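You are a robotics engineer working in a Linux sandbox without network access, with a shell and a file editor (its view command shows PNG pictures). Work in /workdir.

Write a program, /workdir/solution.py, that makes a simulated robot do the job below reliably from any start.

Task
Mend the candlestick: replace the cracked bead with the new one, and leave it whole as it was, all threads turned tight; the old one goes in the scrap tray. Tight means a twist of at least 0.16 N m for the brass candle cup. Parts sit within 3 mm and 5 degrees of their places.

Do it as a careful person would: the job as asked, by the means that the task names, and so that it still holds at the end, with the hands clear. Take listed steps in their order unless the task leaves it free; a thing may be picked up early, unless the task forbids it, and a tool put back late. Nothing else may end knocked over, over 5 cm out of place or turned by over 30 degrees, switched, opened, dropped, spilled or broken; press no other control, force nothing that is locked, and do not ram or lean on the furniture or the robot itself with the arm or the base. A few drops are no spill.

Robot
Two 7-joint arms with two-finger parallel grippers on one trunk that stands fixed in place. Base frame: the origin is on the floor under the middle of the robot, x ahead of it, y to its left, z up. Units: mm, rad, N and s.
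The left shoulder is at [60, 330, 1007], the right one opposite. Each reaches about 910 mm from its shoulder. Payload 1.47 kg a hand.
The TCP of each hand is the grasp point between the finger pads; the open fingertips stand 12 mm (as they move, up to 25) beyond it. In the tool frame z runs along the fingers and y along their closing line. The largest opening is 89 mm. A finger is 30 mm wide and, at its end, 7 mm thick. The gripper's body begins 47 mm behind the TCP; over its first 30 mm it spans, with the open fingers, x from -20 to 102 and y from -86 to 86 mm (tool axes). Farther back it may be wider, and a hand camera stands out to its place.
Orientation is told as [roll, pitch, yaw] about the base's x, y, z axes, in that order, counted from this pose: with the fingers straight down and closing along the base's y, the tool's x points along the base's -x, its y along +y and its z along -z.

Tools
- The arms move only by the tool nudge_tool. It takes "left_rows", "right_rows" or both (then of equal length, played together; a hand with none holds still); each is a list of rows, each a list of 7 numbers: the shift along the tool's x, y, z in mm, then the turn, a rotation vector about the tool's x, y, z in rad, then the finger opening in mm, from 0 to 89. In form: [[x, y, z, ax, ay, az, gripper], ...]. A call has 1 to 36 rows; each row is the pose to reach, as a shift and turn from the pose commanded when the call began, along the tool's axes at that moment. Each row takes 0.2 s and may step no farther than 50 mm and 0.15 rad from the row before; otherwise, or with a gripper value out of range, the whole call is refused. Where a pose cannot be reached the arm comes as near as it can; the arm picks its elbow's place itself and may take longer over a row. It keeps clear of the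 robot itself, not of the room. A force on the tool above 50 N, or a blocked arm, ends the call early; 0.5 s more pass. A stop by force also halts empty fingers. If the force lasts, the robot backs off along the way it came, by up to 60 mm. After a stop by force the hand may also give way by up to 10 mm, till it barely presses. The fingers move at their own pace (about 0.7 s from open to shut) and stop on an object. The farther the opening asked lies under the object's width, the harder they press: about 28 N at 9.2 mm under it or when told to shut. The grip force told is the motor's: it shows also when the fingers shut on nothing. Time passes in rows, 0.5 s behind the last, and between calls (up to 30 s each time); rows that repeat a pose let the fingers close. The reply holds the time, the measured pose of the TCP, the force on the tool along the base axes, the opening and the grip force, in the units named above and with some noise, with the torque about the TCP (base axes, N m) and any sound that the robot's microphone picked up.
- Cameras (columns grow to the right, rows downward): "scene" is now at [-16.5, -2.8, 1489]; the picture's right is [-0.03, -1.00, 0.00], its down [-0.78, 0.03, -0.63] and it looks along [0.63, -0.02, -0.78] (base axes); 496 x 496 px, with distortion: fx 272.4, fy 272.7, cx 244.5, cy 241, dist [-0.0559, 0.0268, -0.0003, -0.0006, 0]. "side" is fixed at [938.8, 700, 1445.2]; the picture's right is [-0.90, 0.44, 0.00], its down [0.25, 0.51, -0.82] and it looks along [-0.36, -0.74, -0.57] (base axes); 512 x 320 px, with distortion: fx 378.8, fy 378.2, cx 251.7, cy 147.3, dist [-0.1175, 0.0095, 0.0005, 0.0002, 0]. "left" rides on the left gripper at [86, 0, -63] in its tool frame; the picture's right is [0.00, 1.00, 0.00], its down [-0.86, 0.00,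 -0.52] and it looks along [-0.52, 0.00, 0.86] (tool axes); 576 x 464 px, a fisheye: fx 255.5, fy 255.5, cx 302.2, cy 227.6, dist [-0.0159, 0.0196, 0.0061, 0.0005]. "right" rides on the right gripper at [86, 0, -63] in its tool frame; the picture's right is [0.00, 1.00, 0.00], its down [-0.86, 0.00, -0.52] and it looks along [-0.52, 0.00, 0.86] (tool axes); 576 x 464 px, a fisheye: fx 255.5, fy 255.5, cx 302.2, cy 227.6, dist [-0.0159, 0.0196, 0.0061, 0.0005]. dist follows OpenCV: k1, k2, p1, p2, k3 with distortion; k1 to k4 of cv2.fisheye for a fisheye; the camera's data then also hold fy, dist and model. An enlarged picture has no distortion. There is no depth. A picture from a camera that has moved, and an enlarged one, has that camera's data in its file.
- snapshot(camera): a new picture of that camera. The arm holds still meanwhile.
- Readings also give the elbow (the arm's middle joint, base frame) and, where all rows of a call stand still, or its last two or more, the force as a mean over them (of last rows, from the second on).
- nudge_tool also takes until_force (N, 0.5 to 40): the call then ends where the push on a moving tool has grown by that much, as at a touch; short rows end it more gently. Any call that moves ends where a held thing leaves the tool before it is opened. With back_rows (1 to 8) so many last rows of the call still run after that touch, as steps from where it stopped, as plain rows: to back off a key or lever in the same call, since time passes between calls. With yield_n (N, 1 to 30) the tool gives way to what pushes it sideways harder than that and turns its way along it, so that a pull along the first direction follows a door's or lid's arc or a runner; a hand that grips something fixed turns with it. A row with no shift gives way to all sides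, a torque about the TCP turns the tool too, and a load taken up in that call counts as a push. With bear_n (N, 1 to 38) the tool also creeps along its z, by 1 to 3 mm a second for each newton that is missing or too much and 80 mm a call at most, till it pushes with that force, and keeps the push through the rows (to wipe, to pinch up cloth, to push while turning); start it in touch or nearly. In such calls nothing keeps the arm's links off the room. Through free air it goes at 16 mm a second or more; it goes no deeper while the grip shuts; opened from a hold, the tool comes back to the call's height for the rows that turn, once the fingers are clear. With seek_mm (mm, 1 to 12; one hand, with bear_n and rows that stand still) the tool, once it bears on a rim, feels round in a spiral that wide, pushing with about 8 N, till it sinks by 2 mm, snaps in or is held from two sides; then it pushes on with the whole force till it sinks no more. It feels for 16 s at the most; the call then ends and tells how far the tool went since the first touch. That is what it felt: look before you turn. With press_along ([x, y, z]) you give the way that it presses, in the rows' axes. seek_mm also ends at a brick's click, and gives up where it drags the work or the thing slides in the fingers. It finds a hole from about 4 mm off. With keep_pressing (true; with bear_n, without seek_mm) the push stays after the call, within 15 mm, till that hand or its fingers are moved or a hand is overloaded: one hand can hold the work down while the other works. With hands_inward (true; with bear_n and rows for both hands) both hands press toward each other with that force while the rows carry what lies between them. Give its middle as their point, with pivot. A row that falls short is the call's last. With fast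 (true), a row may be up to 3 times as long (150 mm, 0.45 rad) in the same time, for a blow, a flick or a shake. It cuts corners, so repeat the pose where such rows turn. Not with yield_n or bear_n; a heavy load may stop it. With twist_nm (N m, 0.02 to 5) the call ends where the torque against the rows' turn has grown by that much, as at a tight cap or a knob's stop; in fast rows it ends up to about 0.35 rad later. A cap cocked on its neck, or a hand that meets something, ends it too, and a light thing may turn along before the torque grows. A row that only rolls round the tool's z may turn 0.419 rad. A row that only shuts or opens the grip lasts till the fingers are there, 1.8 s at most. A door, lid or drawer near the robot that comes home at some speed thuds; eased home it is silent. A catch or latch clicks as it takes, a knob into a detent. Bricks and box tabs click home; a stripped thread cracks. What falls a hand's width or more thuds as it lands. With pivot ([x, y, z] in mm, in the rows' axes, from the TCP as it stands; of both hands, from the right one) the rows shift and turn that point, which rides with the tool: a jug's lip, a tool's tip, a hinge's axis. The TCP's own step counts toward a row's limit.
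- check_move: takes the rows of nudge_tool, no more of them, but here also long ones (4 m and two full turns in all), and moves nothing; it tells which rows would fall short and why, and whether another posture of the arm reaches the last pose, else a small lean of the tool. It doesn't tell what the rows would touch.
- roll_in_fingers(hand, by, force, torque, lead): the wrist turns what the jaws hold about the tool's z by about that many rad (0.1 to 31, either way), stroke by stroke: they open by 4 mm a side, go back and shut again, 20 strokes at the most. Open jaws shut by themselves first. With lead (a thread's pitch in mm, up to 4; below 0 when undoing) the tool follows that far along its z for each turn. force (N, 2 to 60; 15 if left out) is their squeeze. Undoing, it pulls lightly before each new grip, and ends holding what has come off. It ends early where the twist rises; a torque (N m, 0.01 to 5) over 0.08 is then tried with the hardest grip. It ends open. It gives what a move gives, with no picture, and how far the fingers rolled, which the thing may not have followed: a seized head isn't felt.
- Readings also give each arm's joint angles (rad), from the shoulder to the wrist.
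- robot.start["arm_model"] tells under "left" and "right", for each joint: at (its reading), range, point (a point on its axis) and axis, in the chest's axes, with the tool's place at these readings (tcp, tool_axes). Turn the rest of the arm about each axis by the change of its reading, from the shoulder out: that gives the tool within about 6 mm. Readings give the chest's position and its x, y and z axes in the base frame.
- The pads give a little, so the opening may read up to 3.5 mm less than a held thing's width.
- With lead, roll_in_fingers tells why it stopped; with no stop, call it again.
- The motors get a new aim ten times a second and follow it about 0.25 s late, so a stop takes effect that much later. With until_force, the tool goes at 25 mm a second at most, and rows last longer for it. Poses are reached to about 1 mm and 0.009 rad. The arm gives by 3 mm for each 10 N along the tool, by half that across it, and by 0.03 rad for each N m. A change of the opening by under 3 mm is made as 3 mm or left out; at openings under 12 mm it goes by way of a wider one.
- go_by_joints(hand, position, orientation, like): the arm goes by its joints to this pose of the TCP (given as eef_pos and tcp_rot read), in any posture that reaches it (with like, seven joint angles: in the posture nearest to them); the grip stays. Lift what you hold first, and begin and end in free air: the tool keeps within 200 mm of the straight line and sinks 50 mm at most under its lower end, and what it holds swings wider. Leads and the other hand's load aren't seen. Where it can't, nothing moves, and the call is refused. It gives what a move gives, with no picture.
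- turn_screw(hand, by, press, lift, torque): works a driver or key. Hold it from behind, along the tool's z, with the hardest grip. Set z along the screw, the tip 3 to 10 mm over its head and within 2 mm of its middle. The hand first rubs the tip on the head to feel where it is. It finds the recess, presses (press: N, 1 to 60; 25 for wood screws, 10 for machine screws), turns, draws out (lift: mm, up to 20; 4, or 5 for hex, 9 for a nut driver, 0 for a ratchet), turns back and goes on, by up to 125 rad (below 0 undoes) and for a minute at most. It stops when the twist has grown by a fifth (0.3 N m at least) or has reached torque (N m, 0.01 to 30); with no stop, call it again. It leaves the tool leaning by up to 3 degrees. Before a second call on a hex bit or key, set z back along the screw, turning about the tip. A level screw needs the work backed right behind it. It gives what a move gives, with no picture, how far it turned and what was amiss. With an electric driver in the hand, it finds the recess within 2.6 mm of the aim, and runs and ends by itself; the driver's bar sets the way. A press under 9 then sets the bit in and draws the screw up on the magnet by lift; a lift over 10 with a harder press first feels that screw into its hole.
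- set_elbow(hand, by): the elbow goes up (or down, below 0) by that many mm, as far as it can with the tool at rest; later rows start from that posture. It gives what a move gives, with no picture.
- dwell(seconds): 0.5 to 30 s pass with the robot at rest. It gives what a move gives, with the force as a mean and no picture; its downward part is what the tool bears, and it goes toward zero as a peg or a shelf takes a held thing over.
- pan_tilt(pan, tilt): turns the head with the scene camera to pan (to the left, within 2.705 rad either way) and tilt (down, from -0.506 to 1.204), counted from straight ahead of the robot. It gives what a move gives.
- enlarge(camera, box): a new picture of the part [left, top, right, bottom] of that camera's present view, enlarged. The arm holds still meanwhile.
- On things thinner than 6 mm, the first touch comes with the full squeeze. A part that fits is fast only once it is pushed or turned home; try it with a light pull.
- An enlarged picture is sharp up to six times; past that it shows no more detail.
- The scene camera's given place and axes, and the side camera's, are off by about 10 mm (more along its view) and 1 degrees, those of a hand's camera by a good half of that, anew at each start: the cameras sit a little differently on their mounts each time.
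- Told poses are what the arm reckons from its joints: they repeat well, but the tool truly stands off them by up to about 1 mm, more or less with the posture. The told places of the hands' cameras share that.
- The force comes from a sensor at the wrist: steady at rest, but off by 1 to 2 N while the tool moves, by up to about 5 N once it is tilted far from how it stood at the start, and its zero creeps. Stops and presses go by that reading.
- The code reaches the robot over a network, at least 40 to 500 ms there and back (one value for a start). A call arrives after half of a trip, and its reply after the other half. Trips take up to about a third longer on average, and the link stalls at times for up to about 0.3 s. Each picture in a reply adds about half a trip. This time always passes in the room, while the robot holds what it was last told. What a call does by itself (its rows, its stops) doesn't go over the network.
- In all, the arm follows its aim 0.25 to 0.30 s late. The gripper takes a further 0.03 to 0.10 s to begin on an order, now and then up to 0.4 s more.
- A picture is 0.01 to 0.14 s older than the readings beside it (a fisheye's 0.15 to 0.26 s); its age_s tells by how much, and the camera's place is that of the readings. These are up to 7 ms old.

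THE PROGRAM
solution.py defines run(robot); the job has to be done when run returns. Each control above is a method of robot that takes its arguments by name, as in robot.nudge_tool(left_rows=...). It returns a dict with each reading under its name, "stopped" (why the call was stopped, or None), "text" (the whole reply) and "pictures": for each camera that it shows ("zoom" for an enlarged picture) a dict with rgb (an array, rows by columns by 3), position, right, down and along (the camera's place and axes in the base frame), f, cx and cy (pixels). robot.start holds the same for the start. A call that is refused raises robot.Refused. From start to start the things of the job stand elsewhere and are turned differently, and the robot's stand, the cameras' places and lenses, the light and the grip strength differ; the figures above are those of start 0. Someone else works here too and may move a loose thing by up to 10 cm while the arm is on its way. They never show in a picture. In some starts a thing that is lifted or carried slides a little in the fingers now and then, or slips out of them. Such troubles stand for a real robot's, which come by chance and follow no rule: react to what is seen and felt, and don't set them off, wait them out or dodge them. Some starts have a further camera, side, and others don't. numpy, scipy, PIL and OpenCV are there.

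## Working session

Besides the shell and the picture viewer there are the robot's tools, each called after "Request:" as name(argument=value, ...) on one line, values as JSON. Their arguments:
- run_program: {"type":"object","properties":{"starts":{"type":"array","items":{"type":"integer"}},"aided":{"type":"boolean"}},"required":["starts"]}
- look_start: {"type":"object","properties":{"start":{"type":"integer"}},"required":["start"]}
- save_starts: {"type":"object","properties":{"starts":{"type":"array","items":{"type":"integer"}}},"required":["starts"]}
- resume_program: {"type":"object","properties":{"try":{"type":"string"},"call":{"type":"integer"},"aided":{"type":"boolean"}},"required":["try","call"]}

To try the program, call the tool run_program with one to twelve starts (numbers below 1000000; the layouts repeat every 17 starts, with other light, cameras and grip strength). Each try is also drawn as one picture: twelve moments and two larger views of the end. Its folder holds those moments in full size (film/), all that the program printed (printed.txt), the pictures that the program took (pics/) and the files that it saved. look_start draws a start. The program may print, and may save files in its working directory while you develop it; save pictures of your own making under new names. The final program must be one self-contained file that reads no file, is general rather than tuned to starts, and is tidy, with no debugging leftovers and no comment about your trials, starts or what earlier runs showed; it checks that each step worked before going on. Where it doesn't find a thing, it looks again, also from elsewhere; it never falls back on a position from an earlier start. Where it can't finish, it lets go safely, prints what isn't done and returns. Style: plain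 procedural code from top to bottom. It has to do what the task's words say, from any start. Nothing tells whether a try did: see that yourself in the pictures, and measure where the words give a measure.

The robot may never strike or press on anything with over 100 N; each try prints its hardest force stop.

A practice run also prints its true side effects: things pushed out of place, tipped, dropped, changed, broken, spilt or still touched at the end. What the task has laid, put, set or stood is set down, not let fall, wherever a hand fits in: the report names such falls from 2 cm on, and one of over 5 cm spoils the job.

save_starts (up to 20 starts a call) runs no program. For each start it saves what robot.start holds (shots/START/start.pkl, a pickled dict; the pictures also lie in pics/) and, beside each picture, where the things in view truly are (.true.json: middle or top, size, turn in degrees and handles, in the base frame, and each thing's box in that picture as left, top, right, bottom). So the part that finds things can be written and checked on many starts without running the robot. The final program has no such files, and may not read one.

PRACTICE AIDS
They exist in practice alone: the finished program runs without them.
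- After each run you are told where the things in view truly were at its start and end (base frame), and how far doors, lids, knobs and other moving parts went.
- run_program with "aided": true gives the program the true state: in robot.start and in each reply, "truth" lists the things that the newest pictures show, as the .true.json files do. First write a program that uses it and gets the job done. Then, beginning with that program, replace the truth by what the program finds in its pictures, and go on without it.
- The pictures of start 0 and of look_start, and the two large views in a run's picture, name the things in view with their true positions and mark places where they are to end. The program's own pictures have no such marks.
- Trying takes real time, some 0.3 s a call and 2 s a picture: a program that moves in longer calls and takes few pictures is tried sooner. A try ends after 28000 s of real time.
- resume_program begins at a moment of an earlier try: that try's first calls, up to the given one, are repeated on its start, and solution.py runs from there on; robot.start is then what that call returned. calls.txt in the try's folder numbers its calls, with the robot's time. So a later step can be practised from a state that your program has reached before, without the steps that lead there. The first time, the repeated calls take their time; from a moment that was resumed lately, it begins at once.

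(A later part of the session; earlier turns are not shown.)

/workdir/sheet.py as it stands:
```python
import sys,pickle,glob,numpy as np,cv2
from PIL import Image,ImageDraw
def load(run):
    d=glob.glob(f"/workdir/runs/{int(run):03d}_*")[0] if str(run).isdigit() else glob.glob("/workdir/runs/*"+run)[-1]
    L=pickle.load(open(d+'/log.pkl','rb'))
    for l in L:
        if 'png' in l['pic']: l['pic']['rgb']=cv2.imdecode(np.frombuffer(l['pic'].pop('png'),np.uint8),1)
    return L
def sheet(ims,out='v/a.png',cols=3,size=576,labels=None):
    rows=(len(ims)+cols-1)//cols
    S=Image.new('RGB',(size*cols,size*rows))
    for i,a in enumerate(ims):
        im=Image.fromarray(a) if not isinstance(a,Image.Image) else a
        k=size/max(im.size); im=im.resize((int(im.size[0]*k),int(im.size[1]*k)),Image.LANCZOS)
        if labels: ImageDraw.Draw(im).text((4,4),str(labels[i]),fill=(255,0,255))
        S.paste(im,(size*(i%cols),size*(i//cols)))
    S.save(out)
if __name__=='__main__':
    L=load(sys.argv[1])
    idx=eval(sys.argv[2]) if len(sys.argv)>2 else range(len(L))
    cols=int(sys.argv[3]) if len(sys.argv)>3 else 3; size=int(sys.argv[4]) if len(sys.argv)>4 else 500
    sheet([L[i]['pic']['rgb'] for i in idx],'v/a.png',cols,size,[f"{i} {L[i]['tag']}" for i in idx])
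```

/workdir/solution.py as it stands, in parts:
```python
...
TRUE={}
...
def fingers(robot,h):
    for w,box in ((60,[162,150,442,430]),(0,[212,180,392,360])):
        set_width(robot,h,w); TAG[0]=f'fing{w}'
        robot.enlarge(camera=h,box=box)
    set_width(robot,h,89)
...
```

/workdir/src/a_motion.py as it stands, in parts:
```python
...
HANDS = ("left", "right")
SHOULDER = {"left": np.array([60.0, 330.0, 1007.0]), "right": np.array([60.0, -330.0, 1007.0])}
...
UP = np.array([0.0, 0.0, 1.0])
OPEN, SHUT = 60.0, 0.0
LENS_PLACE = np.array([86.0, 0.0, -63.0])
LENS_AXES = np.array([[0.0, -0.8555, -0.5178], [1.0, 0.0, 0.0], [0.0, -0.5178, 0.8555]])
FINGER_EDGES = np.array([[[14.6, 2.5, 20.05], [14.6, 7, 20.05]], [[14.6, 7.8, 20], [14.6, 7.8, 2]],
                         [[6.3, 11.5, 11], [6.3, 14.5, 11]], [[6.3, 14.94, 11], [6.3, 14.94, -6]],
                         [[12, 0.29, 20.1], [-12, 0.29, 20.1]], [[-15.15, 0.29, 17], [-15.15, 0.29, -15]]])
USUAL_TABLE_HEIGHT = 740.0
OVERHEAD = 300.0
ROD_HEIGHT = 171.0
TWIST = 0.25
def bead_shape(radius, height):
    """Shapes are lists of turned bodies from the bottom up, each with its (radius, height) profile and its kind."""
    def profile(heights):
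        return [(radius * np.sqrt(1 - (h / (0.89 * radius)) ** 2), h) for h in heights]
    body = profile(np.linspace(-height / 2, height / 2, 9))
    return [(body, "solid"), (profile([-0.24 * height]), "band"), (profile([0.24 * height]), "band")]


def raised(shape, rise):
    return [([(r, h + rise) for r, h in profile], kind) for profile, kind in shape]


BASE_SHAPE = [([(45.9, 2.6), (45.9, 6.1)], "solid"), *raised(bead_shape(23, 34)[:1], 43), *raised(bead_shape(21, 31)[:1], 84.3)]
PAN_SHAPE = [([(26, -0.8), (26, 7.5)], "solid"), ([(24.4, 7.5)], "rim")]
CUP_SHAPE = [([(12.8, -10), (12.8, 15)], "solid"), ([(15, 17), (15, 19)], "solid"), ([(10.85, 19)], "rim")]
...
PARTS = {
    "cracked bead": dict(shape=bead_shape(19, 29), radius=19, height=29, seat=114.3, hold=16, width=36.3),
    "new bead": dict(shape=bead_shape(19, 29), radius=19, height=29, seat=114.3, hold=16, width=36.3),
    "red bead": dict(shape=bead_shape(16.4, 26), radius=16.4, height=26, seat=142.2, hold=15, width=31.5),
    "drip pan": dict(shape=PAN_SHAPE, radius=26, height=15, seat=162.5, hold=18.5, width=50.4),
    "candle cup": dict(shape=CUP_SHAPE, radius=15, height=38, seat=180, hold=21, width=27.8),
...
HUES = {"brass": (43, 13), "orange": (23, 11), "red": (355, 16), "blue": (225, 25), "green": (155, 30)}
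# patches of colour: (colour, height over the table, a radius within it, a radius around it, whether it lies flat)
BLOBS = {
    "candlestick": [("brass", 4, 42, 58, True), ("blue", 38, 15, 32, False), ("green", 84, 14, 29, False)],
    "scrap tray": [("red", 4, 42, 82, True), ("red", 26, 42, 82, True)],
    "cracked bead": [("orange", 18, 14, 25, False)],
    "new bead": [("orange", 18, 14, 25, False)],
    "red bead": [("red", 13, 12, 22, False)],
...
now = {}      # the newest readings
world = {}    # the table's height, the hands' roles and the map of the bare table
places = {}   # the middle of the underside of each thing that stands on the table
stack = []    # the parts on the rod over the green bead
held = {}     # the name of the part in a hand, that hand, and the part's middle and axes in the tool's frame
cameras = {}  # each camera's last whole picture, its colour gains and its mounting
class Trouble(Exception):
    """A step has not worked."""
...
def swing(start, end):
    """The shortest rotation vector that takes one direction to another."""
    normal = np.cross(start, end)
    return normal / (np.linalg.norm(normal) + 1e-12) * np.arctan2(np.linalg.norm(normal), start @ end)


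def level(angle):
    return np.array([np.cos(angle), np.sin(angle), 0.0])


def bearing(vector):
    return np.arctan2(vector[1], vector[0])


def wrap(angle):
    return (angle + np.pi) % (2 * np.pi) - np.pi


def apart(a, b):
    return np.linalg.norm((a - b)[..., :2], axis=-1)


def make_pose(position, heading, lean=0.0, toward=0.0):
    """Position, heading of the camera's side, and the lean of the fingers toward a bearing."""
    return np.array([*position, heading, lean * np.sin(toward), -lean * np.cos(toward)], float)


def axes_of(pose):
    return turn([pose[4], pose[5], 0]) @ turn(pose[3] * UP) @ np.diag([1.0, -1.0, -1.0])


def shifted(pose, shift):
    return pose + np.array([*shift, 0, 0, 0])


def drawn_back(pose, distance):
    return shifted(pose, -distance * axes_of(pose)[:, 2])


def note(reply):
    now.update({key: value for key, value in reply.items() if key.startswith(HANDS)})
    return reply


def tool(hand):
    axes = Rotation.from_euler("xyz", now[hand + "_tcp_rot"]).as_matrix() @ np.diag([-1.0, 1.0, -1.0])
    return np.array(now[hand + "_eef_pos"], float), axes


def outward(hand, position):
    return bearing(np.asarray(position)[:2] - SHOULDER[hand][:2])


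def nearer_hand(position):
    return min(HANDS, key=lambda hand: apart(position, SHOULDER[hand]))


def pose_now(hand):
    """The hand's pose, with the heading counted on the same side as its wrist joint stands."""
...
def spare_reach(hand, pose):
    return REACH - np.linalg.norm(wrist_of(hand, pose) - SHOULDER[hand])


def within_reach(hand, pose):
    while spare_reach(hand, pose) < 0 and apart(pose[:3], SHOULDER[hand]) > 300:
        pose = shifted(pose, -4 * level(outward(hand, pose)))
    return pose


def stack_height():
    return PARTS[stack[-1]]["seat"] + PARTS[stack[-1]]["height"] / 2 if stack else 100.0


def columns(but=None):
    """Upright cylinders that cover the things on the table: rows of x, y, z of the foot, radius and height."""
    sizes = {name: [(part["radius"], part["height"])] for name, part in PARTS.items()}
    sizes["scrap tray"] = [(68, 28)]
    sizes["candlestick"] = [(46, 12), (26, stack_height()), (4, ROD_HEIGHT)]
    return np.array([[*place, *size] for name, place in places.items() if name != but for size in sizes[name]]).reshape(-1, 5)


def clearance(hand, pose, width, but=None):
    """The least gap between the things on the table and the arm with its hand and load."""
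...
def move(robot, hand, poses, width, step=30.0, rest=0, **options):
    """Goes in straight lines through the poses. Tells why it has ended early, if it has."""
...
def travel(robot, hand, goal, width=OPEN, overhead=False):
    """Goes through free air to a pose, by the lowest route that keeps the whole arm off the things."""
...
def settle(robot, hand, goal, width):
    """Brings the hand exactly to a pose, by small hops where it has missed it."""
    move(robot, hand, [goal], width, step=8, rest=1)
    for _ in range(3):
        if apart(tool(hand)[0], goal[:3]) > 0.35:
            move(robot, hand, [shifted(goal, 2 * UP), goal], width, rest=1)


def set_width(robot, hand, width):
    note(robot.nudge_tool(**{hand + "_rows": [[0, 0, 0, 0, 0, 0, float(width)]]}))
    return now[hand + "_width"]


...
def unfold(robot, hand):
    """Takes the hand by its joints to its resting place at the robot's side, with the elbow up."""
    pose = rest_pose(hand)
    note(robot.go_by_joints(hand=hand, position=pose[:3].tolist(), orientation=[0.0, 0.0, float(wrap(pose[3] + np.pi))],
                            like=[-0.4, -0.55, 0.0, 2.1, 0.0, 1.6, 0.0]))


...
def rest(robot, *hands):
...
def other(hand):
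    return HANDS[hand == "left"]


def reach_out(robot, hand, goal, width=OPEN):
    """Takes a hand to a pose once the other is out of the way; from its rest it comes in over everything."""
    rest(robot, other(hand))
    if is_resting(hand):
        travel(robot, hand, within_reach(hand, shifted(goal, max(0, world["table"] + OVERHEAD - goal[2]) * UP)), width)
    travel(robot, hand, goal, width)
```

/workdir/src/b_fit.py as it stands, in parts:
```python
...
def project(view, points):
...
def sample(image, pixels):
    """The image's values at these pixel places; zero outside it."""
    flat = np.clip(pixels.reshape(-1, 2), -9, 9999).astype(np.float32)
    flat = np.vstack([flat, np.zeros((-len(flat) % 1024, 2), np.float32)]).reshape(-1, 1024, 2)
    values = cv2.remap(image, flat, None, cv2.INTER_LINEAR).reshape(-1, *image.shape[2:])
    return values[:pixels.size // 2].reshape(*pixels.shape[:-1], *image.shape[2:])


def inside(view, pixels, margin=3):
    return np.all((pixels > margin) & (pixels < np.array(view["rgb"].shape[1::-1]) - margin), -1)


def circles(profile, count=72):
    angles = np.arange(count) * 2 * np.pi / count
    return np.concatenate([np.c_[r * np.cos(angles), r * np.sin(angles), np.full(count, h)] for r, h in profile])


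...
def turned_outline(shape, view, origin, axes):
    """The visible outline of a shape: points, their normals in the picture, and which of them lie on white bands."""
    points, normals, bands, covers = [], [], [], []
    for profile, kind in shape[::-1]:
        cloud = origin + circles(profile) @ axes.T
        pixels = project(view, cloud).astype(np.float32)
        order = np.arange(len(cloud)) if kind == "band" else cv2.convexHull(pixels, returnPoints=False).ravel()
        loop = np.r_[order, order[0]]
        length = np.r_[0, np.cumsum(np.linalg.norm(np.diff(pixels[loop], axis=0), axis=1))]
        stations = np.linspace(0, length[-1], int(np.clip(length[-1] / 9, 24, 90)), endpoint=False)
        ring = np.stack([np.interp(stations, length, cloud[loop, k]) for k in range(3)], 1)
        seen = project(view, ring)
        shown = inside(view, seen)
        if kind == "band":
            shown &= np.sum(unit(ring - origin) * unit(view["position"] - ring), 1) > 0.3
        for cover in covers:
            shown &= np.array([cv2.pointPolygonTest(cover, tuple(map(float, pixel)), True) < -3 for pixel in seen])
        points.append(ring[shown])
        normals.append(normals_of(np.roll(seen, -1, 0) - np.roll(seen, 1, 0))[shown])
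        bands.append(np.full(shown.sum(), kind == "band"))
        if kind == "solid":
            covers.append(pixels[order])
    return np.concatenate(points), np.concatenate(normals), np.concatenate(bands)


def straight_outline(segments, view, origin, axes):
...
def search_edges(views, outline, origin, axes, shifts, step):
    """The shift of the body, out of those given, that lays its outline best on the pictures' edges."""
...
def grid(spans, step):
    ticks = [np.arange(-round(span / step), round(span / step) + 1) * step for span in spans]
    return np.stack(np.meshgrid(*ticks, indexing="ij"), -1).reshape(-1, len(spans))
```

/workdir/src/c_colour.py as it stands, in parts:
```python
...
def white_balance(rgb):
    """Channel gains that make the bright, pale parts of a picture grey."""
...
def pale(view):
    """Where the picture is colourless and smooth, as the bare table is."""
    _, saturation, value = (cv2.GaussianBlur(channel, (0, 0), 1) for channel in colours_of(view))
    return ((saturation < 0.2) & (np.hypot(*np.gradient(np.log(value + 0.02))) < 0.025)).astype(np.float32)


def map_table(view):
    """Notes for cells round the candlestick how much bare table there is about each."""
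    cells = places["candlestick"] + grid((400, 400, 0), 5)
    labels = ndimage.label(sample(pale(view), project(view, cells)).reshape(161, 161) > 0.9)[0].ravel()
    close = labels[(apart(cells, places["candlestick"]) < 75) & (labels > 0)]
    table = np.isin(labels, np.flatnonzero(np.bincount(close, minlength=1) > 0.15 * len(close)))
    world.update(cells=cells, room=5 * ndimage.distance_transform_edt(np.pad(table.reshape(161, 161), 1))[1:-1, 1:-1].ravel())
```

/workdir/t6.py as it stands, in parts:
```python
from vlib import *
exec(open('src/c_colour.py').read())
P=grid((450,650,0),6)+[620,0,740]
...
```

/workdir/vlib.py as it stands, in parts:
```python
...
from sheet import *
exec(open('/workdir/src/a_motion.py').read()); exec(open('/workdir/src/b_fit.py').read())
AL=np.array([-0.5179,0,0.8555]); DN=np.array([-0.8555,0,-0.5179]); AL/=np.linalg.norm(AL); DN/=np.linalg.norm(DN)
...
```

View /workdir/v/a.png

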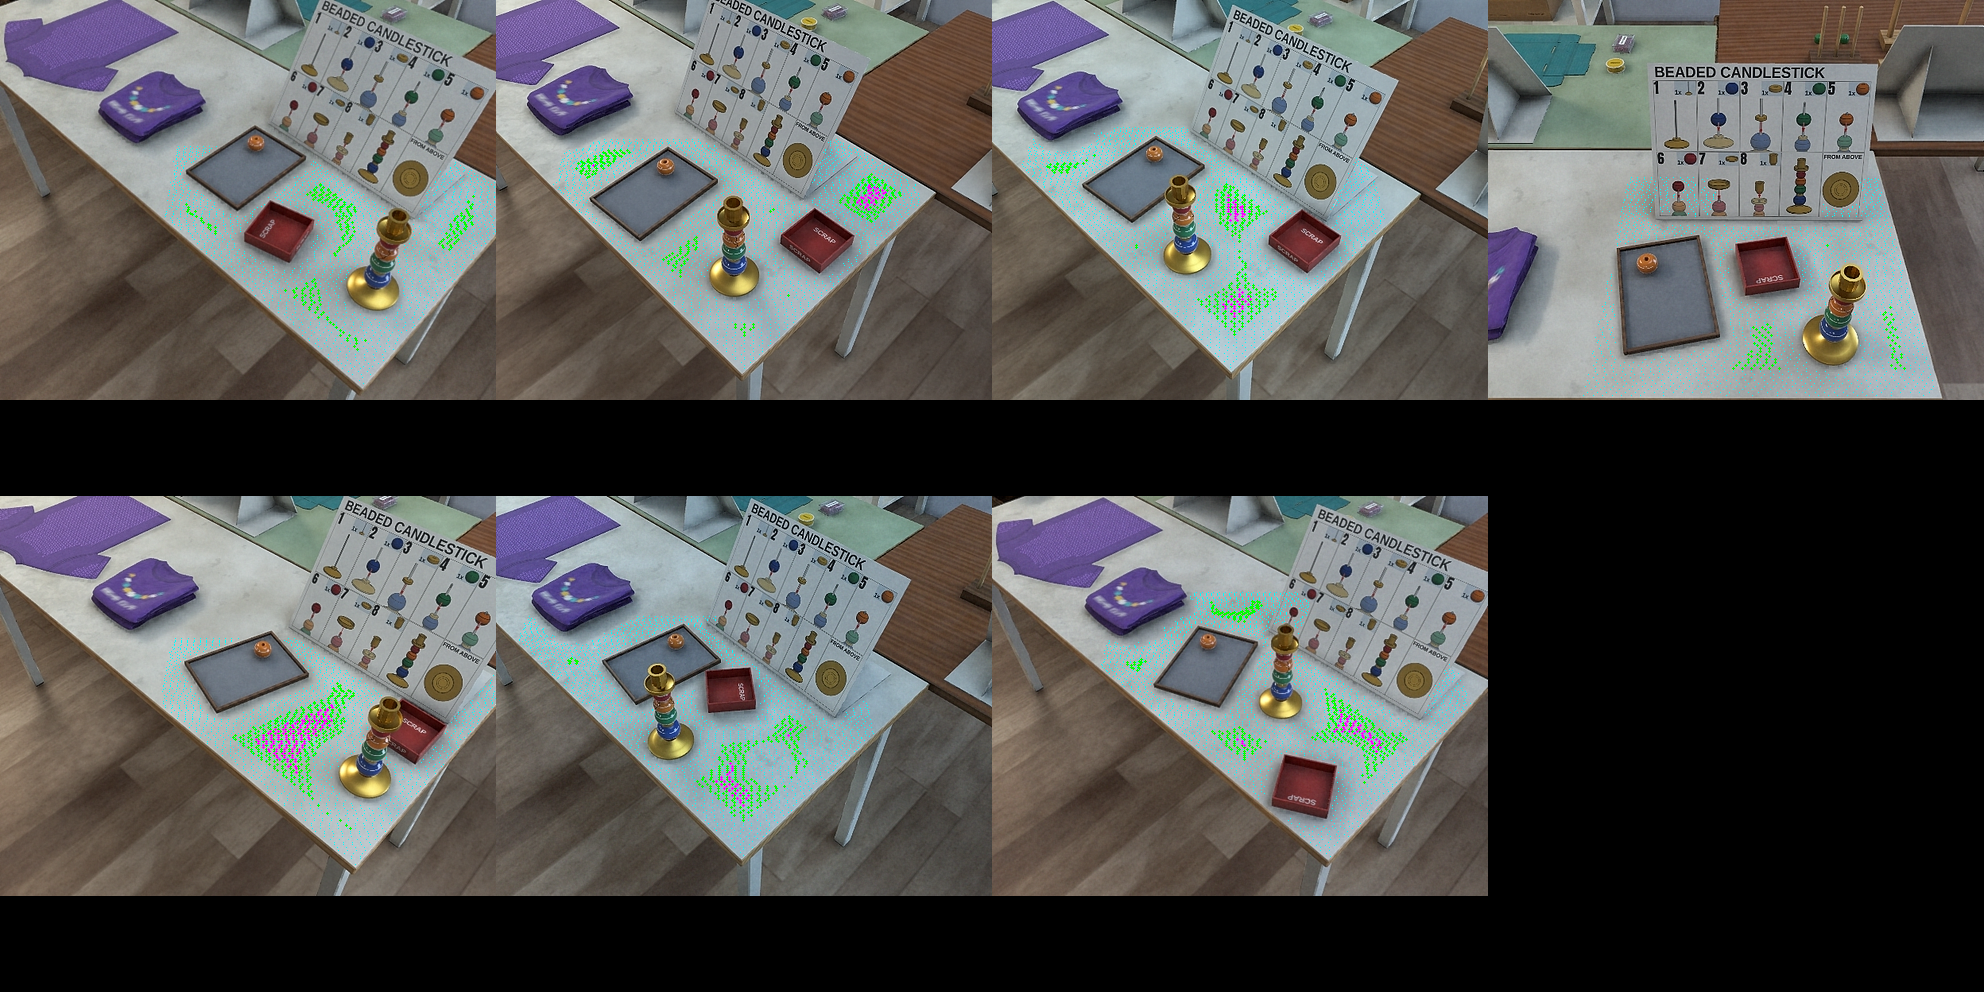

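```bash
cd /workdir && export OMP_NUM_THREADS=1 && python3 - <<'EOF'
s=open('src/c_colour.py').read()
s=s[:s.index('def map_table')]+'''def map_table(view):
    """Notes for cells round the candlestick how much bare table there is about each."""
    cells = places["candlestick"] + grid((400, 400, 0), 5)
    marks = ndimage.label(sample(pale(view), project(view, cells)).reshape(161, 161) < 0.9, np.ones((3, 3)))[0]
    areas = ndimage.label((marks == 0) | (np.bincount(marks.ravel())[marks] < 8))[0]
    close = areas.ravel()[apart(cells, places["candlestick"]) < 75]
    shares = np.bincount(close[close > 0], minlength=1)
    table = np.pad(np.isin(areas, np.flatnonzero(shares > 0.15 * shares.sum())), 1)
    world.update(cells=cells, room=5 * ndimage.distance_transform_edt(table)[1:-1, 1:-1].ravel())
'''
open('src/c_colour.py','w').write(s)
s=open('src/b_fit.py').read()
s=s.replace('''        shown = inside(view, seen)
        if kind == "band":''','''        shown = inside(view, seen) & (kind != "cover")
        if kind == "band":''').replace('if kind == "solid":','if kind in ("solid", "cover"):')
open('src/b_fit.py','w').write(s)
s=open('src/a_motion.py').read()
s=s.replace('''PAN_SHAPE = [([(26, -0.8), (26, 7.5)], "solid"), ([(24.4, 7.5)], "rim")]''','''PAN_SHAPE = [([(26, 1), (26, 7.5)], "solid"), ([(24.6, 7.5)], "rim")]''')
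s=s.replace('''BASE_SHAPE = [([(45.9, 2.6), (45.9, 6.1)], "solid"), *raised(bead_shape(23, 34)[:1], 43), *raised(bead_shape(21, 31)[:1], 84.3)]
''','''FOOT_SHAPE = [([(45.9, 2.6), (45.9, 6.1)], "solid")]
LOWER_BEADS = raised(bead_shape(23, 34)[:1], 43) + raised(bead_shape(21, 31)[:1], 84.3)
''')
s=s.replace('''# patches of colour''','''LEAST_SCORE = 0.4
# patches of colour''')
open('src/a_motion.py','w').write(s)
EOF
cat > src/d_look.py <<'EOF'


# ---------------------------------------------------------------- looking

def view_of(camera, picture):
    view = dict(picture, camera=camera)
    if camera in HANDS:
        position, axes = view["tool"] = tool(camera)
        place, facing = cameras[camera]["mount"]
        view.update(position=position + axes @ place, axes=axes @ facing)
    else:
        view.update(position=picture["position"] + cameras[camera]["shift"],
                    axes=np.c_[picture["right"], picture["down"], picture["along"]])
    return view


def shoot(robot, camera, points=None):
    """A new picture: whole, or enlarged round the points."""
    if points is None:
        cameras[camera]["whole"] = robot.snapshot(camera=camera)["pictures"][camera]
        return view_of(camera, cameras[camera]["whole"])
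    whole = view_of(camera, cameras[camera]["whole"])
    pixels = project(whole, points)
    size = np.array(whole["rgb"].shape[1::-1])
    half = np.clip(np.ptp(pixels, axis=0).max() / 2, 48, 170)
    middle = np.clip((pixels.min(0) + pixels.max(0)) / 2, half, size - half)
    box = np.r_[middle - half, middle + half].astype(int).tolist()
    return view_of(camera, robot.enlarge(camera=camera, box=box)["pictures"]["zoom"])


def around(place, radius, height):
    return place + circles([(radius, 0), (radius, height)], 12)


def stick_shape(exact=False):
    """The candlestick as it now is. Exact: what has play on the rod only hides the rest."""
    shape = list(LOWER_BEADS)
    for name in stack:
        shape += raised(PARTS[name]["shape"], PARTS[name]["seat"]) if name != "candle cup" else []
    if exact:
        shape = [(profile, "cover") for profile, kind in shape if kind == "solid"]
    if "candle cup" in stack:
        return FOOT_SHAPE + shape + raised(CUP_SHAPE, PARTS["candle cup"]["seat"])
    rod = [(3, min(stack_height(), ROD_HEIGHT - 9)), (3, ROD_HEIGHT - 0.7)]
    return FOOT_SHAPE + shape + [(rod, "solid"), ([(2.3, ROD_HEIGHT)], "rim")]


def hand_outline(view, origin, axes):
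    """What a hand camera's picture shows, in the tool's frame: the fingers, or else the candlestick."""
    if "opening" in view:
        edges = FINGER_EDGES + [0, view["opening"] / 2, 0]
        return straight_outline(np.concatenate([edges, edges * [1, -1, 1]]), view, origin, axes)
    position, frame = view["tool"]
    return turned_outline(stick_shape(True), view, origin + axes @ frame.T @ (places["candlestick"] - position), axes @ frame.T)


def fit_mount(hand, views, span):
    """Finds how the camera sits on the hand, searching that far for it. Tells whether the pictures agree."""
    place, facing = cameras[hand]["mount"]
    views = [dict(view, position=place, axes=facing) for view in views]
    origin = search_edges(views, hand_outline, np.zeros(3), np.eye(3), grid((span, span, 2.5 * span), 1.5) @ facing.T, 1.5)
    origin, axes, met = fit_edges(views, hand_outline, origin, np.eye(3), [9, 9, 9, 0.008, 0.008, 0.008],
                                  (2, 2, 1.5, 1.5, 1, 1, 0.7, 0.7))
    if met > 0.6:
        cameras[hand]["mount"] = axes.T @ (place - origin), axes.T @ facing
    return met > 0.6


def calibrate(robot, hand):
    """Places an empty hand's camera by the look of its own fingers, unless that has been done."""
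    if "fingers" not in cameras[hand]:
        opening = set_width(robot, hand, OPEN)
        position, axes = tool(hand)
        view = dict(shoot(robot, hand, position + grid((1, 1, 0), 1) * [22, 56, 0] @ axes.T), opening=opening)
        if fit_mount(hand, [view], 12):
            cameras[hand]["fingers"] = view
    return "fingers" in cameras[hand]


def spot(view, name, near, span):
    """Where near a place the picture shows a thing's colours best; None where it does not show them."""
    cells = np.r_[near[:2], world["table"]] + grid((span, span, 0), max(2, span / 35))
    place, score = best_places(view, BLOBS[name], cells, 1)[0]
    return place if score > LEAST_SCORE else None


def overlook(hand, place, aside):
    """A pose high over the table from which the camera looks down on a place."""
    toward = outward(hand, place)
    position = np.r_[place[:2], world["table"] + OVERHEAD] - 35 * level(toward) + aside * level(toward + np.pi / 2)
    return within_reach(hand, make_pose(position, toward, 0.55, toward))


def overview(robot, pan):
    """The head's enlarged picture of the table at that bearing."""
    robot.pan_tilt(pan=pan, tilt=0.87)
    shoot(robot, "scene")
    return shoot(robot, "scene", around(600 * level(pan) + world["table"] * UP, 360, 0))


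def table_cells():
    cells = grid((450, 700, 0), 6) + [600, 0, world["table"]]
    return cells[np.minimum(*(apart(cells, SHOULDER[hand]) for hand in HANDS)) < 920]


def guesses(robot, name):
    """Places to look for a thing: where it was, then what the head and the side camera suggest."""
    if name in places:
        yield places[name]
    for pan in (0.0, 0.5, -0.5, None):
        if pan is not None or "side" in cameras:
            rest(robot, *HANDS)
            view = shoot(robot, "side") if pan is None else overview(robot, pan)
            yield from (place for place, score in best_places(view, BLOBS[name], table_cells(), 2) if score > LEAST_SCORE)


def locate(robot, name):
    """Finds a thing from above. A place counts once two looks from different sides agree on it."""
    for guess in guesses(robot, name):
        hand = nearer_hand(guess)
        for aside in (0, 70, -70):
            reach_out(robot, hand, overlook(hand, guess, aside))
            if not calibrate(robot, hand):
                continue
            place = spot(shoot(robot, hand, around(guess, 190, 60)), name, guess, 140)
            if place is not None and apart(place, guess) < 20:
                places[name] = place
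                return
            guess = guess if place is None else place
    raise Trouble(f"the {name} is not to be found")


def fit_stick(views, span, rise):
    """Fits the candlestick near its known place; rise is how free its height is. Tells whether it is there."""
    outline = partial(turned_outline, stick_shape())
    origin = search_edges(views, outline, places["candlestick"], np.eye(3), grid((span, span, rise), 1.5), 1.5)
    origin, axes, met = fit_edges(views, outline, origin, np.eye(3), [5, 5, rise, 0.003, 0.003, 0], (3, 2, 1.5, 1))
    if met < 0.55:
        return False
    outline = partial(turned_outline, stick_shape(True))
    origin, axes, met = fit_edges(views, outline, origin, axes, [2, 2, rise, 0.003, 0.003, 0], (1.5, 1, 1, 0.8))
    places["candlestick"] = origin + ROD_HEIGHT * (axes[:, 2] - UP)
    return met > 0.45


def fit_part(view, name, middle, axes, reach, spread):
    """Fits a part within that reach of a place. Returns its middle, its axes and the share of its outline met."""
    outline = partial(turned_outline, PARTS[name]["shape"])
    middle = search_edges([view], outline, middle, axes, reach, 1.5)
    return fit_edges([view], outline, middle, axes, spread, (3, 3, 2, 2, 1.3, 1.3, 0.9, 0.9, 0.7))


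def hold_in_view(hand):
    position, axes = tool(hand)
    return position + axes @ held["middle"], axes @ held["axes"]


def load_points(hand):
    part = PARTS[held["name"]]
    return around(hold_in_view(hand)[0] - (part["height"] / 2 + 4) * UP, part["radius"] + 8, part["height"] + 8)


def examine_load(view):
    """Measures how the part sits in the fingers."""
    position, frame = view["tool"]
    middle, axes = hold_in_view(held["hand"])
    middle, axes, met = fit_part(view, held["name"], middle, axes, grid((6, 0, 6), 1.5) @ frame.T, [3, 3, 3, 0.05, 0.05, 0])
    if met > 0.5:
        held.update(middle=frame.T @ (middle - position), axes=frame.T @ axes)
    return met > 0.5
EOF
cat > src/e_job.py <<'EOF'


# ---------------------------------------------------------------- handling the parts

def carrying(middle, heading):
    """The pose that holds the part upright with its middle at that place."""
    pose = make_pose(middle, heading)
    pose[4:] = swing(axes_of(pose) @ held["axes"][:, 2], UP)[:2]
    return shifted(pose, -axes_of(pose) @ held["middle"])


def headings(hand, place):
    return outward(hand, place) + np.linspace(-2.1, 2.1, 15)


def merit(hand, pose, width, but=None):
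    """How good a pose is to work in; below zero it is too tight or too far."""
    gap = min(clearance(hand, way, width, but) for way in (pose, drawn_back(pose, 45)))
    return min(gap - 4, 30, 10 * (spare_reach(hand, pose) + 2))


def best_pose(hand, poses, width, but=None):
    """The pose with the most room, and the least turn from the hand's present heading; and its merit."""
    merits = np.array([merit(hand, pose, width, but) for pose in poses])
    turns = np.abs(np.array(poses)[:, 3] - pose_now(hand)[3])
    best = np.argmax(merits - turns)
    return poses[best], merits[best]


def jaws_for(name):
    return PARTS[name]["width"] + 17


def over_rod(hand, heading):
    """The pose from which the camera sees the rod's tip past the load, or past the empty fingers."""
    if held:
        return carrying(places["candlestick"] + (ROD_HEIGHT + 26 + PARTS[held["name"]]["height"] / 2) * UP, heading)
    return make_pose(places["candlestick"] + 232 * UP, heading)


def heading_at_rod(hand):
    toward = outward(hand, places["candlestick"])
    return toward + np.clip(pose_now(hand)[3] - toward, -2.1, 2.1)


def see_stick(robot, hand, heading):
    """Takes the hand over the candlestick, wherever that now stands, and measures its place."""
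    for _ in range(5):
        stick = places["candlestick"]
        reach_out(robot, hand, within_reach(hand, over_rod(hand, heading)))
        points = np.vstack([around(stick, 56, 0), around(stick + 160 * UP, 30, 45)])
        view = shoot(robot, hand, np.vstack([points, load_points(hand)]) if held else points)
        if fit_stick([view], 9, 0):
            if apart(places["candlestick"], stick) < 6:
                return view
            continue
        place = spot(shoot(robot, hand), "candlestick", stick, 140)
        if place is not None:
            places["candlestick"] = place
        elif held:
            heading += 0.8 * np.sign(outward(hand, stick) - heading)
        else:
            locate(robot, "candlestick")
    raise Trouble("the candlestick does not look as it should")


def grip(robot, hand, name, middle, axes):
    """Shuts the fingers on a part and notes how it sits in them."""
    width = set_width(robot, hand, SHUT)
    if abs(width - PARTS[name]["width"]) > 3.5:
        set_width(robot, hand, jaws_for(name))
        return False
    position, frame = tool(hand)
    held.update(name=name, hand=hand, middle=frame.T @ (middle - position) * [1, 0, 1], axes=frame.T @ axes)
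    return True


def release(robot, hand):
    name = held["name"]
    held.clear()
    set_width(robot, hand, jaws_for(name))


def lower(robot, hand, depth, force):
    """Lowers the hand slowly, at most by that depth, until it touches. Tells whether it has."""
    return move(robot, hand, [shifted(pose_now(hand), -depth * UP)], SHUT, step=2, until_force=force) is not None


def grasp_poses(hand, name, middle, lean):
    part = PARTS[name]
    poses = []
    for heading in headings(hand, middle) if lean == 0 else outward(hand, middle) + np.linspace(-0.6, 0.6, 7):
        pose = make_pose(middle, heading, lean, heading)
        poses.append(shifted(pose, -axes_of(pose) @ [-min(8, 24 * lean), 0, part["hold"]]))
    return poses


def plan_grasp(name):
    """The hand and pose for a part that stands on the table: the worker upright if it can, else the least lean."""
    middle = places[name] + PARTS[name]["height"] / 2 * UP
    plans = []
    for hand in HANDS:
        for lean in np.arange(0, 1.01, 0.125):
            pose, good = best_pose(hand, grasp_poses(hand, name, middle, lean), jaws_for(name), name)
            plans.append((min(good, 12) - 6 * lean + 3 * (hand == world["worker"]) - 20 * (good < 0), hand, pose))
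    score, hand, pose = max(plans, key=lambda plan: plan[0])
    if score < -35:
        raise Trouble(f"no hand can get at the {name}")
    return hand, pose


def see_part(robot, hand, name):
    """Measures a part on the table below the hand. Tells whether it is there."""
    part, guess = PARTS[name], places[name]
    view = shoot(robot, hand, around(guess, part["radius"] + 25, part["height"]))
    place = spot(view, name, guess, 24)
    if place is None:
        return False
    half = part["height"] / 2 * UP
    middle, axes, met = fit_part(view, name, place + half, np.eye(3), grid((9, 9, 6), 1.5), [5, 5, 4, 0.05, 0.05, 0])
    if met < 0.6:
        return False
    places[name] = middle - half
    return True


def pick_up(robot, name):
    """Takes a part from the table, after a last look at it."""
    for _ in range(6):
        hand, pose = plan_grasp(name)
        guess = places[name]
        reach_out(robot, hand, within_reach(hand, shifted(drawn_back(pose, 45), 15 * UP)))
        if not (calibrate(robot, hand) and see_part(robot, hand, name)):
            locate(robot, name)
            continue
        if apart(places[name], guess) > 10:
            continue
        pose = shifted(pose, places[name] - guess)
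        move(robot, hand, [drawn_back(pose, 32)], jaws_for(name), step=10)
        blocked = move(robot, hand, [pose], jaws_for(name), step=4, rest=1, until_force=5)
        if not blocked and grip(robot, hand, name, places[name] + PARTS[name]["height"] / 2 * UP, np.eye(3)):
            del places[name]
            move(robot, hand, [shifted(pose, 35 * UP)], SHUT, step=10, rest=1)
            examine_load(shoot(robot, hand, load_points(hand)))
            return
        move(robot, hand, [drawn_back(pose, 45)], jaws_for(name), step=10)
    raise Trouble(f"the {name} could not be picked up")


def choose_spot(hand):
    """A free place on the table for the part in the hand, and the pose that stands it there."""
    name, cells = held["name"], world["cells"]
    things = columns()
    gap = np.min(apart(cells[:, None], things[:, :3]) - things[:, 3], 1) - PARTS[name]["radius"]
    room = world["room"] - PARTS[name]["radius"]
    far = np.maximum(apart(cells, SHOULDER[world["worker"]]) - 660, 0)
    scores = np.minimum(room, 40) + 0.7 * np.minimum(gap, 50) - 0.08 * apart(cells, places["candlestick"]) - far
    scores[(room < 10) | (gap < 25) | (far > 35)] = -np.inf
    for _ in range(40):
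        best = np.argmax(scores)
        if scores[best] == -np.inf:
            break
        place = np.r_[cells[best, :2], world["table"]]
        middle = place + PARTS[name]["height"] / 2 * UP
        pose, good = best_pose(hand, [carrying(middle, heading) for heading in headings(hand, place)], jaws_for(name))
        if good > 4:
            return place, pose
        scores[apart(cells, place) < 20] = -np.inf
    raise Trouble(f"there is no free place for the {name}")


def lay_down(robot):
    """Stands the part in the hand on a free place of the table."""
    hand, name = held["hand"], held["name"]
    part = PARTS[name]
    for _ in range(5):
        place, pose = choose_spot(hand)
        travel(robot, hand, within_reach(hand, shifted(pose, 55 * UP)))
        view = shoot(robot, hand, np.vstack([around(place, 45, 0), load_points(hand)]))
        examine_load(view)
        pose = carrying(place + part["height"] / 2 * UP, pose[3])
        if sample(pale(view), project(view, place + circles([(8, 0), (part["radius"] + 6, 0)]))).mean() > 0.6:
            blocked = move(robot, hand, [shifted(pose, 6 * UP)], SHUT, step=5, until_force=5)
            if not blocked and lower(robot, hand, 13, 2.5):
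                release(robot, hand)
                places[name] = place
                move(robot, hand, [shifted(drawn_back(pose, 45), 15 * UP)], jaws_for(name), step=10, rest=1)
                if not see_part(robot, hand, name):
                    locate(robot, name)
                return
            move(robot, hand, [shifted(pose, 55 * UP)], SHUT, step=10)
        world["room"] = np.minimum(world["room"], apart(world["cells"], place))
    raise Trouble(f"the {name} could not be set down")


def lift_off_rod(robot):
    """Slides the part in the hand off the rod."""
    hand, part = held["hand"], PARTS[held["name"]]
    rise = places["candlestick"][2] + ROD_HEIGHT + 26 + part["height"] / 2 - hold_in_view(hand)[0][2]
    if move(robot, hand, [shifted(pose_now(hand), rise * UP)], SHUT, step=5, rest=1, until_force=5):
        raise Trouble(f"the {held['name']} sticks on the rod")


def grip_on_rod(robot, name):
    """Grips the topmost part of the candlestick."""
    hand, part = world["worker"], PARTS[name]
    for _ in range(3):
        heading = heading_at_rod(hand)
        see_stick(robot, hand, heading)
        middle = places["candlestick"] + part["seat"] * UP
        pose = make_pose(middle + part["hold"] * UP, heading)
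        move(robot, hand, [shifted(pose, (part["height"] / 2 + 12) * UP)], jaws_for(name), step=10)
        if not move(robot, hand, [shifted(pose, 3 * UP)], jaws_for(name), step=4, until_force=4):
            settle(robot, hand, pose, jaws_for(name))
            if grip(robot, hand, name, middle, np.eye(3)):
                return
        move(robot, hand, [make_pose(places["candlestick"] + 232 * UP, heading)], jaws_for(name), step=10)
    raise Trouble(f"the {name} could not be gripped")


def take_off(robot, name):
    grip_on_rod(robot, name)
    lift_off_rod(robot)
    stack.remove(name)


def scrap(robot):
    """Sets the part in the hand down in the middle of the scrap tray."""
    hand, name = held["hand"], held["name"]
    for _ in range(5):
        tray = places["scrap tray"]
        middle = tray + (4 + PARTS[name]["height"] / 2) * UP
        for lean in (0, 0.15, 0.3, 0.45):
            poses = [make_pose(middle, heading, lean, outward(hand, tray)) for heading in headings(hand, tray)]
            pose, good = best_pose(hand, [shifted(p, -axes_of(p) @ held["middle"]) for p in poses], jaws_for(name), "scrap tray")
            if good > 0:
                break
        travel(robot, hand, within_reach(hand, shifted(pose, 110 * UP)))
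        place = spot(shoot(robot, hand), "scrap tray", tray, 140)
        if place is None:
            raise Trouble("the scrap tray is out of sight")
        places["scrap tray"] = place
        if apart(place, tray) > 12:
            continue
        pose = shifted(pose, place - tray)
        move(robot, hand, [shifted(pose, 45 * UP)], SHUT, step=15)
        if not move(robot, hand, [shifted(pose, 6 * UP)], SHUT, step=4, until_force=4) and lower(robot, hand, 13, 2.5):
            held.clear()
            set_width(robot, hand, PARTS[name]["width"] + 10)
            move(robot, hand, [shifted(pose, 70 * UP)], PARTS[name]["width"] + 10, step=10, rest=1)
            shoot(robot, hand, around(place, 70, 30))
            return
        move(robot, hand, [shifted(pose, 60 * UP)], SHUT, step=10)
    raise Trouble(f"the {name} could not be put in the scrap tray")


def put_on_rod(robot):
    """Guides the part in the hand down the rod until it rests."""
    hand, name = held["hand"], held["name"]
    part = PARTS[name]
    entry = 4 if name == "candle cup" else 9
    for miss in ([0, 0], [0, 0], [1.2, 0], [-1.2, 0], [0, 1.2], [0, -1.2]):
        heading = heading_at_rod(hand)
        examine_load(see_stick(robot, hand, heading))
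        aim = places["candlestick"] + miss[0] * level(heading) + miss[1] * level(heading + np.pi / 2)
        mouth = aim + (ROD_HEIGHT + part["height"] / 2) * UP
        settle(robot, hand, carrying(mouth + 4 * UP, heading), SHUT)
        lower(robot, hand, 4 + entry + 3, 6)
        if hold_in_view(hand)[0][2] < mouth[2] - entry:
            if name != "candle cup":
                move(robot, hand, [carrying(aim + (part["seat"] + 4) * UP, heading)], SHUT, step=4, until_force=6)
                lower(robot, hand, 8, 3)
            if hold_in_view(hand)[0][2] < aim[2] + part["seat"] + (7 if name == "candle cup" else 3):
                return
        lift_off_rod(robot)
    raise Trouble(f"the {name} does not go on the rod")


def fetch(robot, name):
    """Gets a part from the table into the worker's upright hand, by way of a nearer place if it stands too far."""
    for _ in range(3):
        pick_up(robot, name)
        if held["hand"] == world["worker"] and held["axes"][2, 2] < -0.97:
            return
        lay_down(robot)
    raise Trouble(f"the {name} could not be taken upright")


def put_on(robot, name):
    fetch(robot, name)
    put_on_rod(robot)
    hand = held["hand"]
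    release(robot, hand)
    stack.append(name)
    move(robot, hand, [make_pose(places["candlestick"] + 232 * UP, pose_now(hand)[3])], jaws_for(name), step=10)
    see_stick(robot, hand, heading_at_rod(hand))


# ---------------------------------------------------------------- the candle cup's thread

def hold_foot(robot):
    """The free hand presses the foot down with its shut fingertips, so that it cannot turn with the cup."""
    hand, worker = other(world["worker"]), world["worker"]
    stick = places["candlestick"]
    ahead = outward(hand, stick)
    poses = []
    for toward in ahead + np.array([0, 0.25, -0.25, 0.5, -0.5]):
        for side in (1, -1):
            tip = make_pose(stick + 12 * UP - 33 * level(toward), toward + side * np.pi / 2, 0.7, toward)
            poses.append(drawn_back(tip, 25))
    pose = max(poses, key=lambda pose: merit(hand, pose, 0, "candlestick") - 5 * abs(wrap(bearing(axes_of(pose)[:, 2]) - ahead)))
    near = shifted(drawn_back(pose, 130), 15 * UP)
    travel(robot, hand, within_reach(hand, shifted(near, (world["table"] + OVERHEAD - near[2]) * UP)), SHUT)
    travel(robot, hand, near, SHUT)
    blocked = move(robot, hand, [shifted(pose, 14 * UP)], SHUT, step=8, until_force=5)
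    if blocked or not lower(robot, hand, 22, 5):
        raise Trouble("the foot could not be held")
    down = (tool(hand)[1].T @ -UP).tolist()
    note(robot.nudge_tool(**{hand + "_rows": [[0] * 7] * 8}, bear_n=12, keep_pressing=True, press_along=down))
    world["steadied"] = True


def free_foot(robot):
    hand = other(world["worker"])
    pose = shifted(pose_now(hand), 18 * UP)
    move(robot, hand, [pose, drawn_back(pose, 130)], SHUT, step=15)
    world["steadied"] = False
    rest(robot, hand)


def unscrew_cup(robot):
    hand = world["worker"]
    see_stick(robot, hand, outward(hand, places["candlestick"]))
    hold_foot(robot)
    grip_on_rod(robot, "candle cup")
    for _ in range(4):
        reply = note(robot.roll_in_fingers(hand=hand, by=-31, force=25, lead=-1))
        if "come off" in reply["text"]:
            break
    else:
        raise Trouble("the candle cup does not come off its thread")
    position, frame = tool(hand)
    held.update(middle=frame.T @ (places["candlestick"] + 184 * UP - position) * [1, 0, 1], axes=frame.T)
    free_foot(robot)
    lift_off_rod(robot)
    stack.remove("candle cup")


def screw_cup_on(robot):
    hand = world["worker"]
    fetch(robot, "candle cup")
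    put_on_rod(robot)
    held.clear()
    for _ in range(4):
        reply = note(robot.roll_in_fingers(hand=hand, by=31, force=15, lead=1, torque=0.06))
        if "rose" in reply["text"]:
            break
    else:
        raise Trouble("the candle cup does not run down its thread")
    stack.append("candle cup")
    move(robot, hand, [make_pose(places["candlestick"] + 232 * UP, pose_now(hand)[3])], jaws_for("candle cup"), step=10)


def tighten_cup(robot):
    hand = world["worker"]
    see_stick(robot, hand, outward(hand, places["candlestick"]) + 0.6)
    hold_foot(robot)
    grip_on_rod(robot, "candle cup")
    for _ in range(25):
        note(robot.nudge_tool(**{hand + "_rows": [[0, 0, 0, 0, 0, 0.015 * k, SHUT] for k in range(1, 5)]}))
        if now[hand + "_wrist_torque"][2] > TWIST:
            break
    else:
        raise Trouble("the candle cup does not get tight")
    release(robot, hand)
    move(robot, hand, [make_pose(places["candlestick"] + 232 * UP, pose_now(hand)[3])], jaws_for("candle cup"), step=10)
    free_foot(robot)
    see_stick(robot, hand, heading_at_rod(hand))


# ---------------------------------------------------------------- the job

def survey(robot):
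    """Finds the things, and measures the candlestick, the table's height and the worker's camera."""
    for hand in HANDS:
        unfold(robot, hand)
    view = overview(robot, 0.0)
    for name in ("candlestick", "scrap tray", "new bead"):
        place, score = best_places(view, BLOBS[name], table_cells(), 1)[0]
        if score > LEAST_SCORE:
            places[name] = place
    first = dict(places)
    locate(robot, "candlestick")
    hand = world["worker"] = nearer_hand(places["candlestick"])
    views = []
    for offset in (0, 1.6, -1.6):
        heading = outward(hand, places["candlestick"]) + offset
        reach_out(robot, hand, within_reach(hand, over_rod(hand, heading)))
        calibrate(robot, hand)
        views.append(shoot(robot, hand, np.vstack([around(places["candlestick"], 60, 0), around(places["candlestick"] + 160 * UP, 36, 45)])))
    if not fit_stick(views, 12, 6):
        raise Trouble("the candlestick could not be measured")
    for _ in range(2):
        fit_mount(hand, [cameras[hand]["fingers"], *views], 0)
        place, facing = cameras[hand]["mount"]
        views = [dict(v, position=v["tool"][0] + v["tool"][1] @ place, axes=v["tool"][1] @ facing) for v in views]
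        fit_stick(views, 0, 1)
    world["table"] = places["candlestick"][2]
    shift = places["candlestick"] - first["candlestick"]
    cameras["scene"]["shift"] = shift
    for name in ("scrap tray", "new bead"):
        if name in places:
            places[name] = places[name] + shift
    map_table(dict(view, position=view["position"] + shift))


def mend(robot):
    survey(robot)
    unscrew_cup(robot)
    lay_down(robot)
    for name in ("drip pan", "red bead"):
        take_off(robot, name)
        lay_down(robot)
    locate(robot, "scrap tray")
    take_off(robot, "cracked bead")
    scrap(robot)
    locate(robot, "new bead")
    for name in ("new bead", "red bead", "drip pan"):
        put_on(robot, name)
    screw_cup_on(robot)
    tighten_cup(robot)
    rest(robot, *HANDS)


def run(robot):
    note(robot.start)
    world.update(table=USUAL_TABLE_HEIGHT, steadied=False)
    stack[:] = ["cracked bead", "red bead", "drip pan", "candle cup"]
    for camera, picture in robot.start["pictures"].items():
        cameras[camera] = dict(whole=picture, gain=white_balance(picture["rgb"]), mount=(LENS_PLACE, LENS_AXES), shift=np.zeros(3))
    try:
        mend(robot)
        print("The candlestick is mended.")
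    except (Trouble, robot.Refused) as trouble:
        print(f"Not done: {trouble}")
EOF
python3 - <<'EOF'
s=open('/workdir/src/a_motion.py').read()
s=s.replace('''    rest(robot, other(hand))
''','''    if not world["steadied"]:
        rest(robot, other(hand))
''')
open('/workdir/src/a_motion.py','w').write(s)
EOF
cat > src/dbg.py <<'EOF'


# ---------------------------------------------------------------- practice only
import pickle, time, traceback, copy
np.set_printoptions(suppress=True,linewidth=200,precision=2)
LOG=[]; TRUE={}; N=[0]; CHAIN=[]
OUT=open('log.txt','w')
def dbg(*a): print(*a,file=OUT,flush=True)
def state():
    cams={k:{a:(b if a not in('whole','fingers') else {x:y for x,y in b.items() if x!='rgb'}) for a,b in v.items()} for k,v in cameras.items()}
    return copy.deepcopy(dict(now=now,world={k:v for k,v in world.items() if k not in('cells','room')},places=places,stack=stack,held=held,cameras=cams))
class Spy:
    def __init__(s,robot):
        s.r=robot; s.start=robot.start; s.Refused=robot.Refused
        for t in robot.start.get('truth',[]) or []: TRUE[t['name']]=t
    def __getattr__(s,name):
        f=getattr(s.r,name)
        def g(**kw):
            try: r=f(**kw)
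            except s.Refused as e:
                dbg('  REFUSED',name,e); raise
            N[0]+=1
            for t in r.get('truth',[]) or []:
                if 'centre' in t or 'centre' not in TRUE.get(t['name'],{}): TRUE[t['name']]=t
            s.truth=r.get('truth')
            if name not in('enlarge','snapshot'):
                h=kw.get('hand') or ('left' if 'left_rows' in kw else 'right')
                ex=[l for l in r['text'].split('\n') if not l.startswith(('left_','right_','time_s','chest','head pan','left joints','right joints'))]
                o={k:v for k,v in kw.items() if not k.endswith('_rows') and k not in('hand','like','press_along','position','orientation')}
                dbg(f"    #{N[0]} {name[:5]} {h[0]} t{r.get('time_s')}",r.get(h+'_eef_pos'),r.get(h+'_tcp_rot'),'F',r.get(h+'_force'),'T',r.get(h+'_wrist_torque'),'w',r.get(h+'_width'),'g',r.get(h+'_grip_force'),'q',np.round(r.get(h+'_joint angles',[]),1).tolist(),o or '',ex or '')
            return r
        return g
_shoot=shoot
def shoot(robot,camera,points=None):
    v=_shoot(robot,camera,points); w=dict(v); w['png']=cv2.imencode('.jpg',w.pop('rgb'),[cv2.IMWRITE_JPEG_QUALITY,97])[1].tobytes()
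    v['index']=len(LOG); LOG.append(dict(tag=f"{N[0]} "+'>'.join(CHAIN[-2:]),view=w,state=state(),truth=robot.truth,drawn=[]))
    dbg(f"   pic {v['index']} #{N[0]} {camera}",'>'.join(CHAIN)); return v
_fit=fit_edges
def fit_edges(views,outline,origin,axes,*a,**k):
    o,x,m=_fit(views,outline,origin,axes,*a,**k)
    for v in views:
        if 'index' in v: LOG[v['index']]['drawn']=project(v,outline(v,o,x)[0])
    dbg('     fit',CHAIN[-1],[v.get('index') for v in views],o,np.degrees(x[:2,2]),round(float(m),2)); return o,x,m
_best=best_places
def best_places(view,blobs,cells,count):
    r=_best(view,blobs,cells,count); dbg('     blob',view.get('index'),blobs[-1][0],[(p.round().tolist(),round(float(s),2)) for p,s in r]); return r
def traced(name):
    f=globals()[name]
    def g(*a,**k):
        CHAIN.append(name); loud=name not in QUIET
        if loud: dbg(' '*len(CHAIN)+'>',name,[x for x in a if isinstance(x,str)],f'#{N[0]}')
        try:
            r=f(*a,**k)
            if name=='examine_load': dbg('     load',held['name'],held['middle'],np.degrees(held['axes'][:2,2]),r)
            if name=='choose_spot': dbg('     spot',r[0],r[1][3:])
            if name=='plan_grasp': dbg('     plan',r)
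            return r
        except Exception as e:
            dbg(' '*len(CHAIN)+'!',name,repr(e)); raise
        finally: CHAIN.pop()
    globals()[name]=g
QUIET='fit_stick fit_part fit_mount examine_load choose_spot plan_grasp see_part see_stick calibrate'.split()
for _n in QUIET+'survey locate pick_up lay_down grip_on_rod lift_off_rod scrap put_on_rod hold_foot free_foot unscrew_cup screw_cup_on tighten_cup'.split()+EXTRA:
    traced(_n)
_run=run
def run(robot):
    try: _run(Spy(robot))
    except Exception: print(traceback.format_exc()[-700:]); dbg(traceback.format_exc())
    pickle.dump(LOG,open('log.pkl','wb'))
EOF
cat > build.sh <<'EOF'
#!/bin/bash
cd /workdir
cat src/a_motion.py src/b_fit.py src/c_colour.py src/d_look.py src/e_job.py > final.py
if [ "$1" == final ]; then cp final.py solution.py; else (cat final.py; echo "EXTRA='$EXTRA'.split()"; cat src/dbg.py; [ -n "$1" ] && cat $1) > solution.py; fi
python3 -m py_compile solution.py && (python3 -m pyflakes final.py 2>/dev/null; wc -l final.py)
EOF
chmod +x build.sh; ./build.sh
cat > show.py <<'EOF'
import sys,pickle,glob,numpy as np,cv2
from sheet import sheet
def rundir(run):
    run=str(run)
    return sorted(glob.glob(f"/workdir/runs/*_start{run}"))[-1] if run.isdigit() else sorted(glob.glob("/workdir/runs/"+run+'*'))[-1]
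def pics(run):
    L=pickle.load(open(rundir(run)+'/log.pkl','rb'))
    for i,l in enumerate(L):
        l['view']['rgb']=cv2.imdecode(np.frombuffer(l['view'].pop('png'),np.uint8),1); l['i']=i
    return L
def marked(l,px=None):
    im=cv2.resize(l['view']['rgb'],None,fx=2,fy=2,interpolation=cv2.INTER_CUBIC)
    for u in (l['drawn'] if px is None else px): cv2.circle(im,tuple(np.round(((u+0.5)*2-0.5)*16).astype(int).tolist()),36,(255,0,255),-1,cv2.LINE_AA,4)
    return im
if __name__=='__main__':
    L=pics(sys.argv[1]); idx=eval(sys.argv[2]) if len(sys.argv)>2 else range(len(L))
    cols=int(sys.argv[3]) if len(sys.argv)>3 else 4; size=int(sys.argv[4]) if len(sys.argv)>4 else 400
    sheet([marked(L[i]) for i in idx],'v/a.png',cols,size,[f"{i} {L[i]['tag']}" for i in idx])
EOF
```

```text
1141 final.py
```

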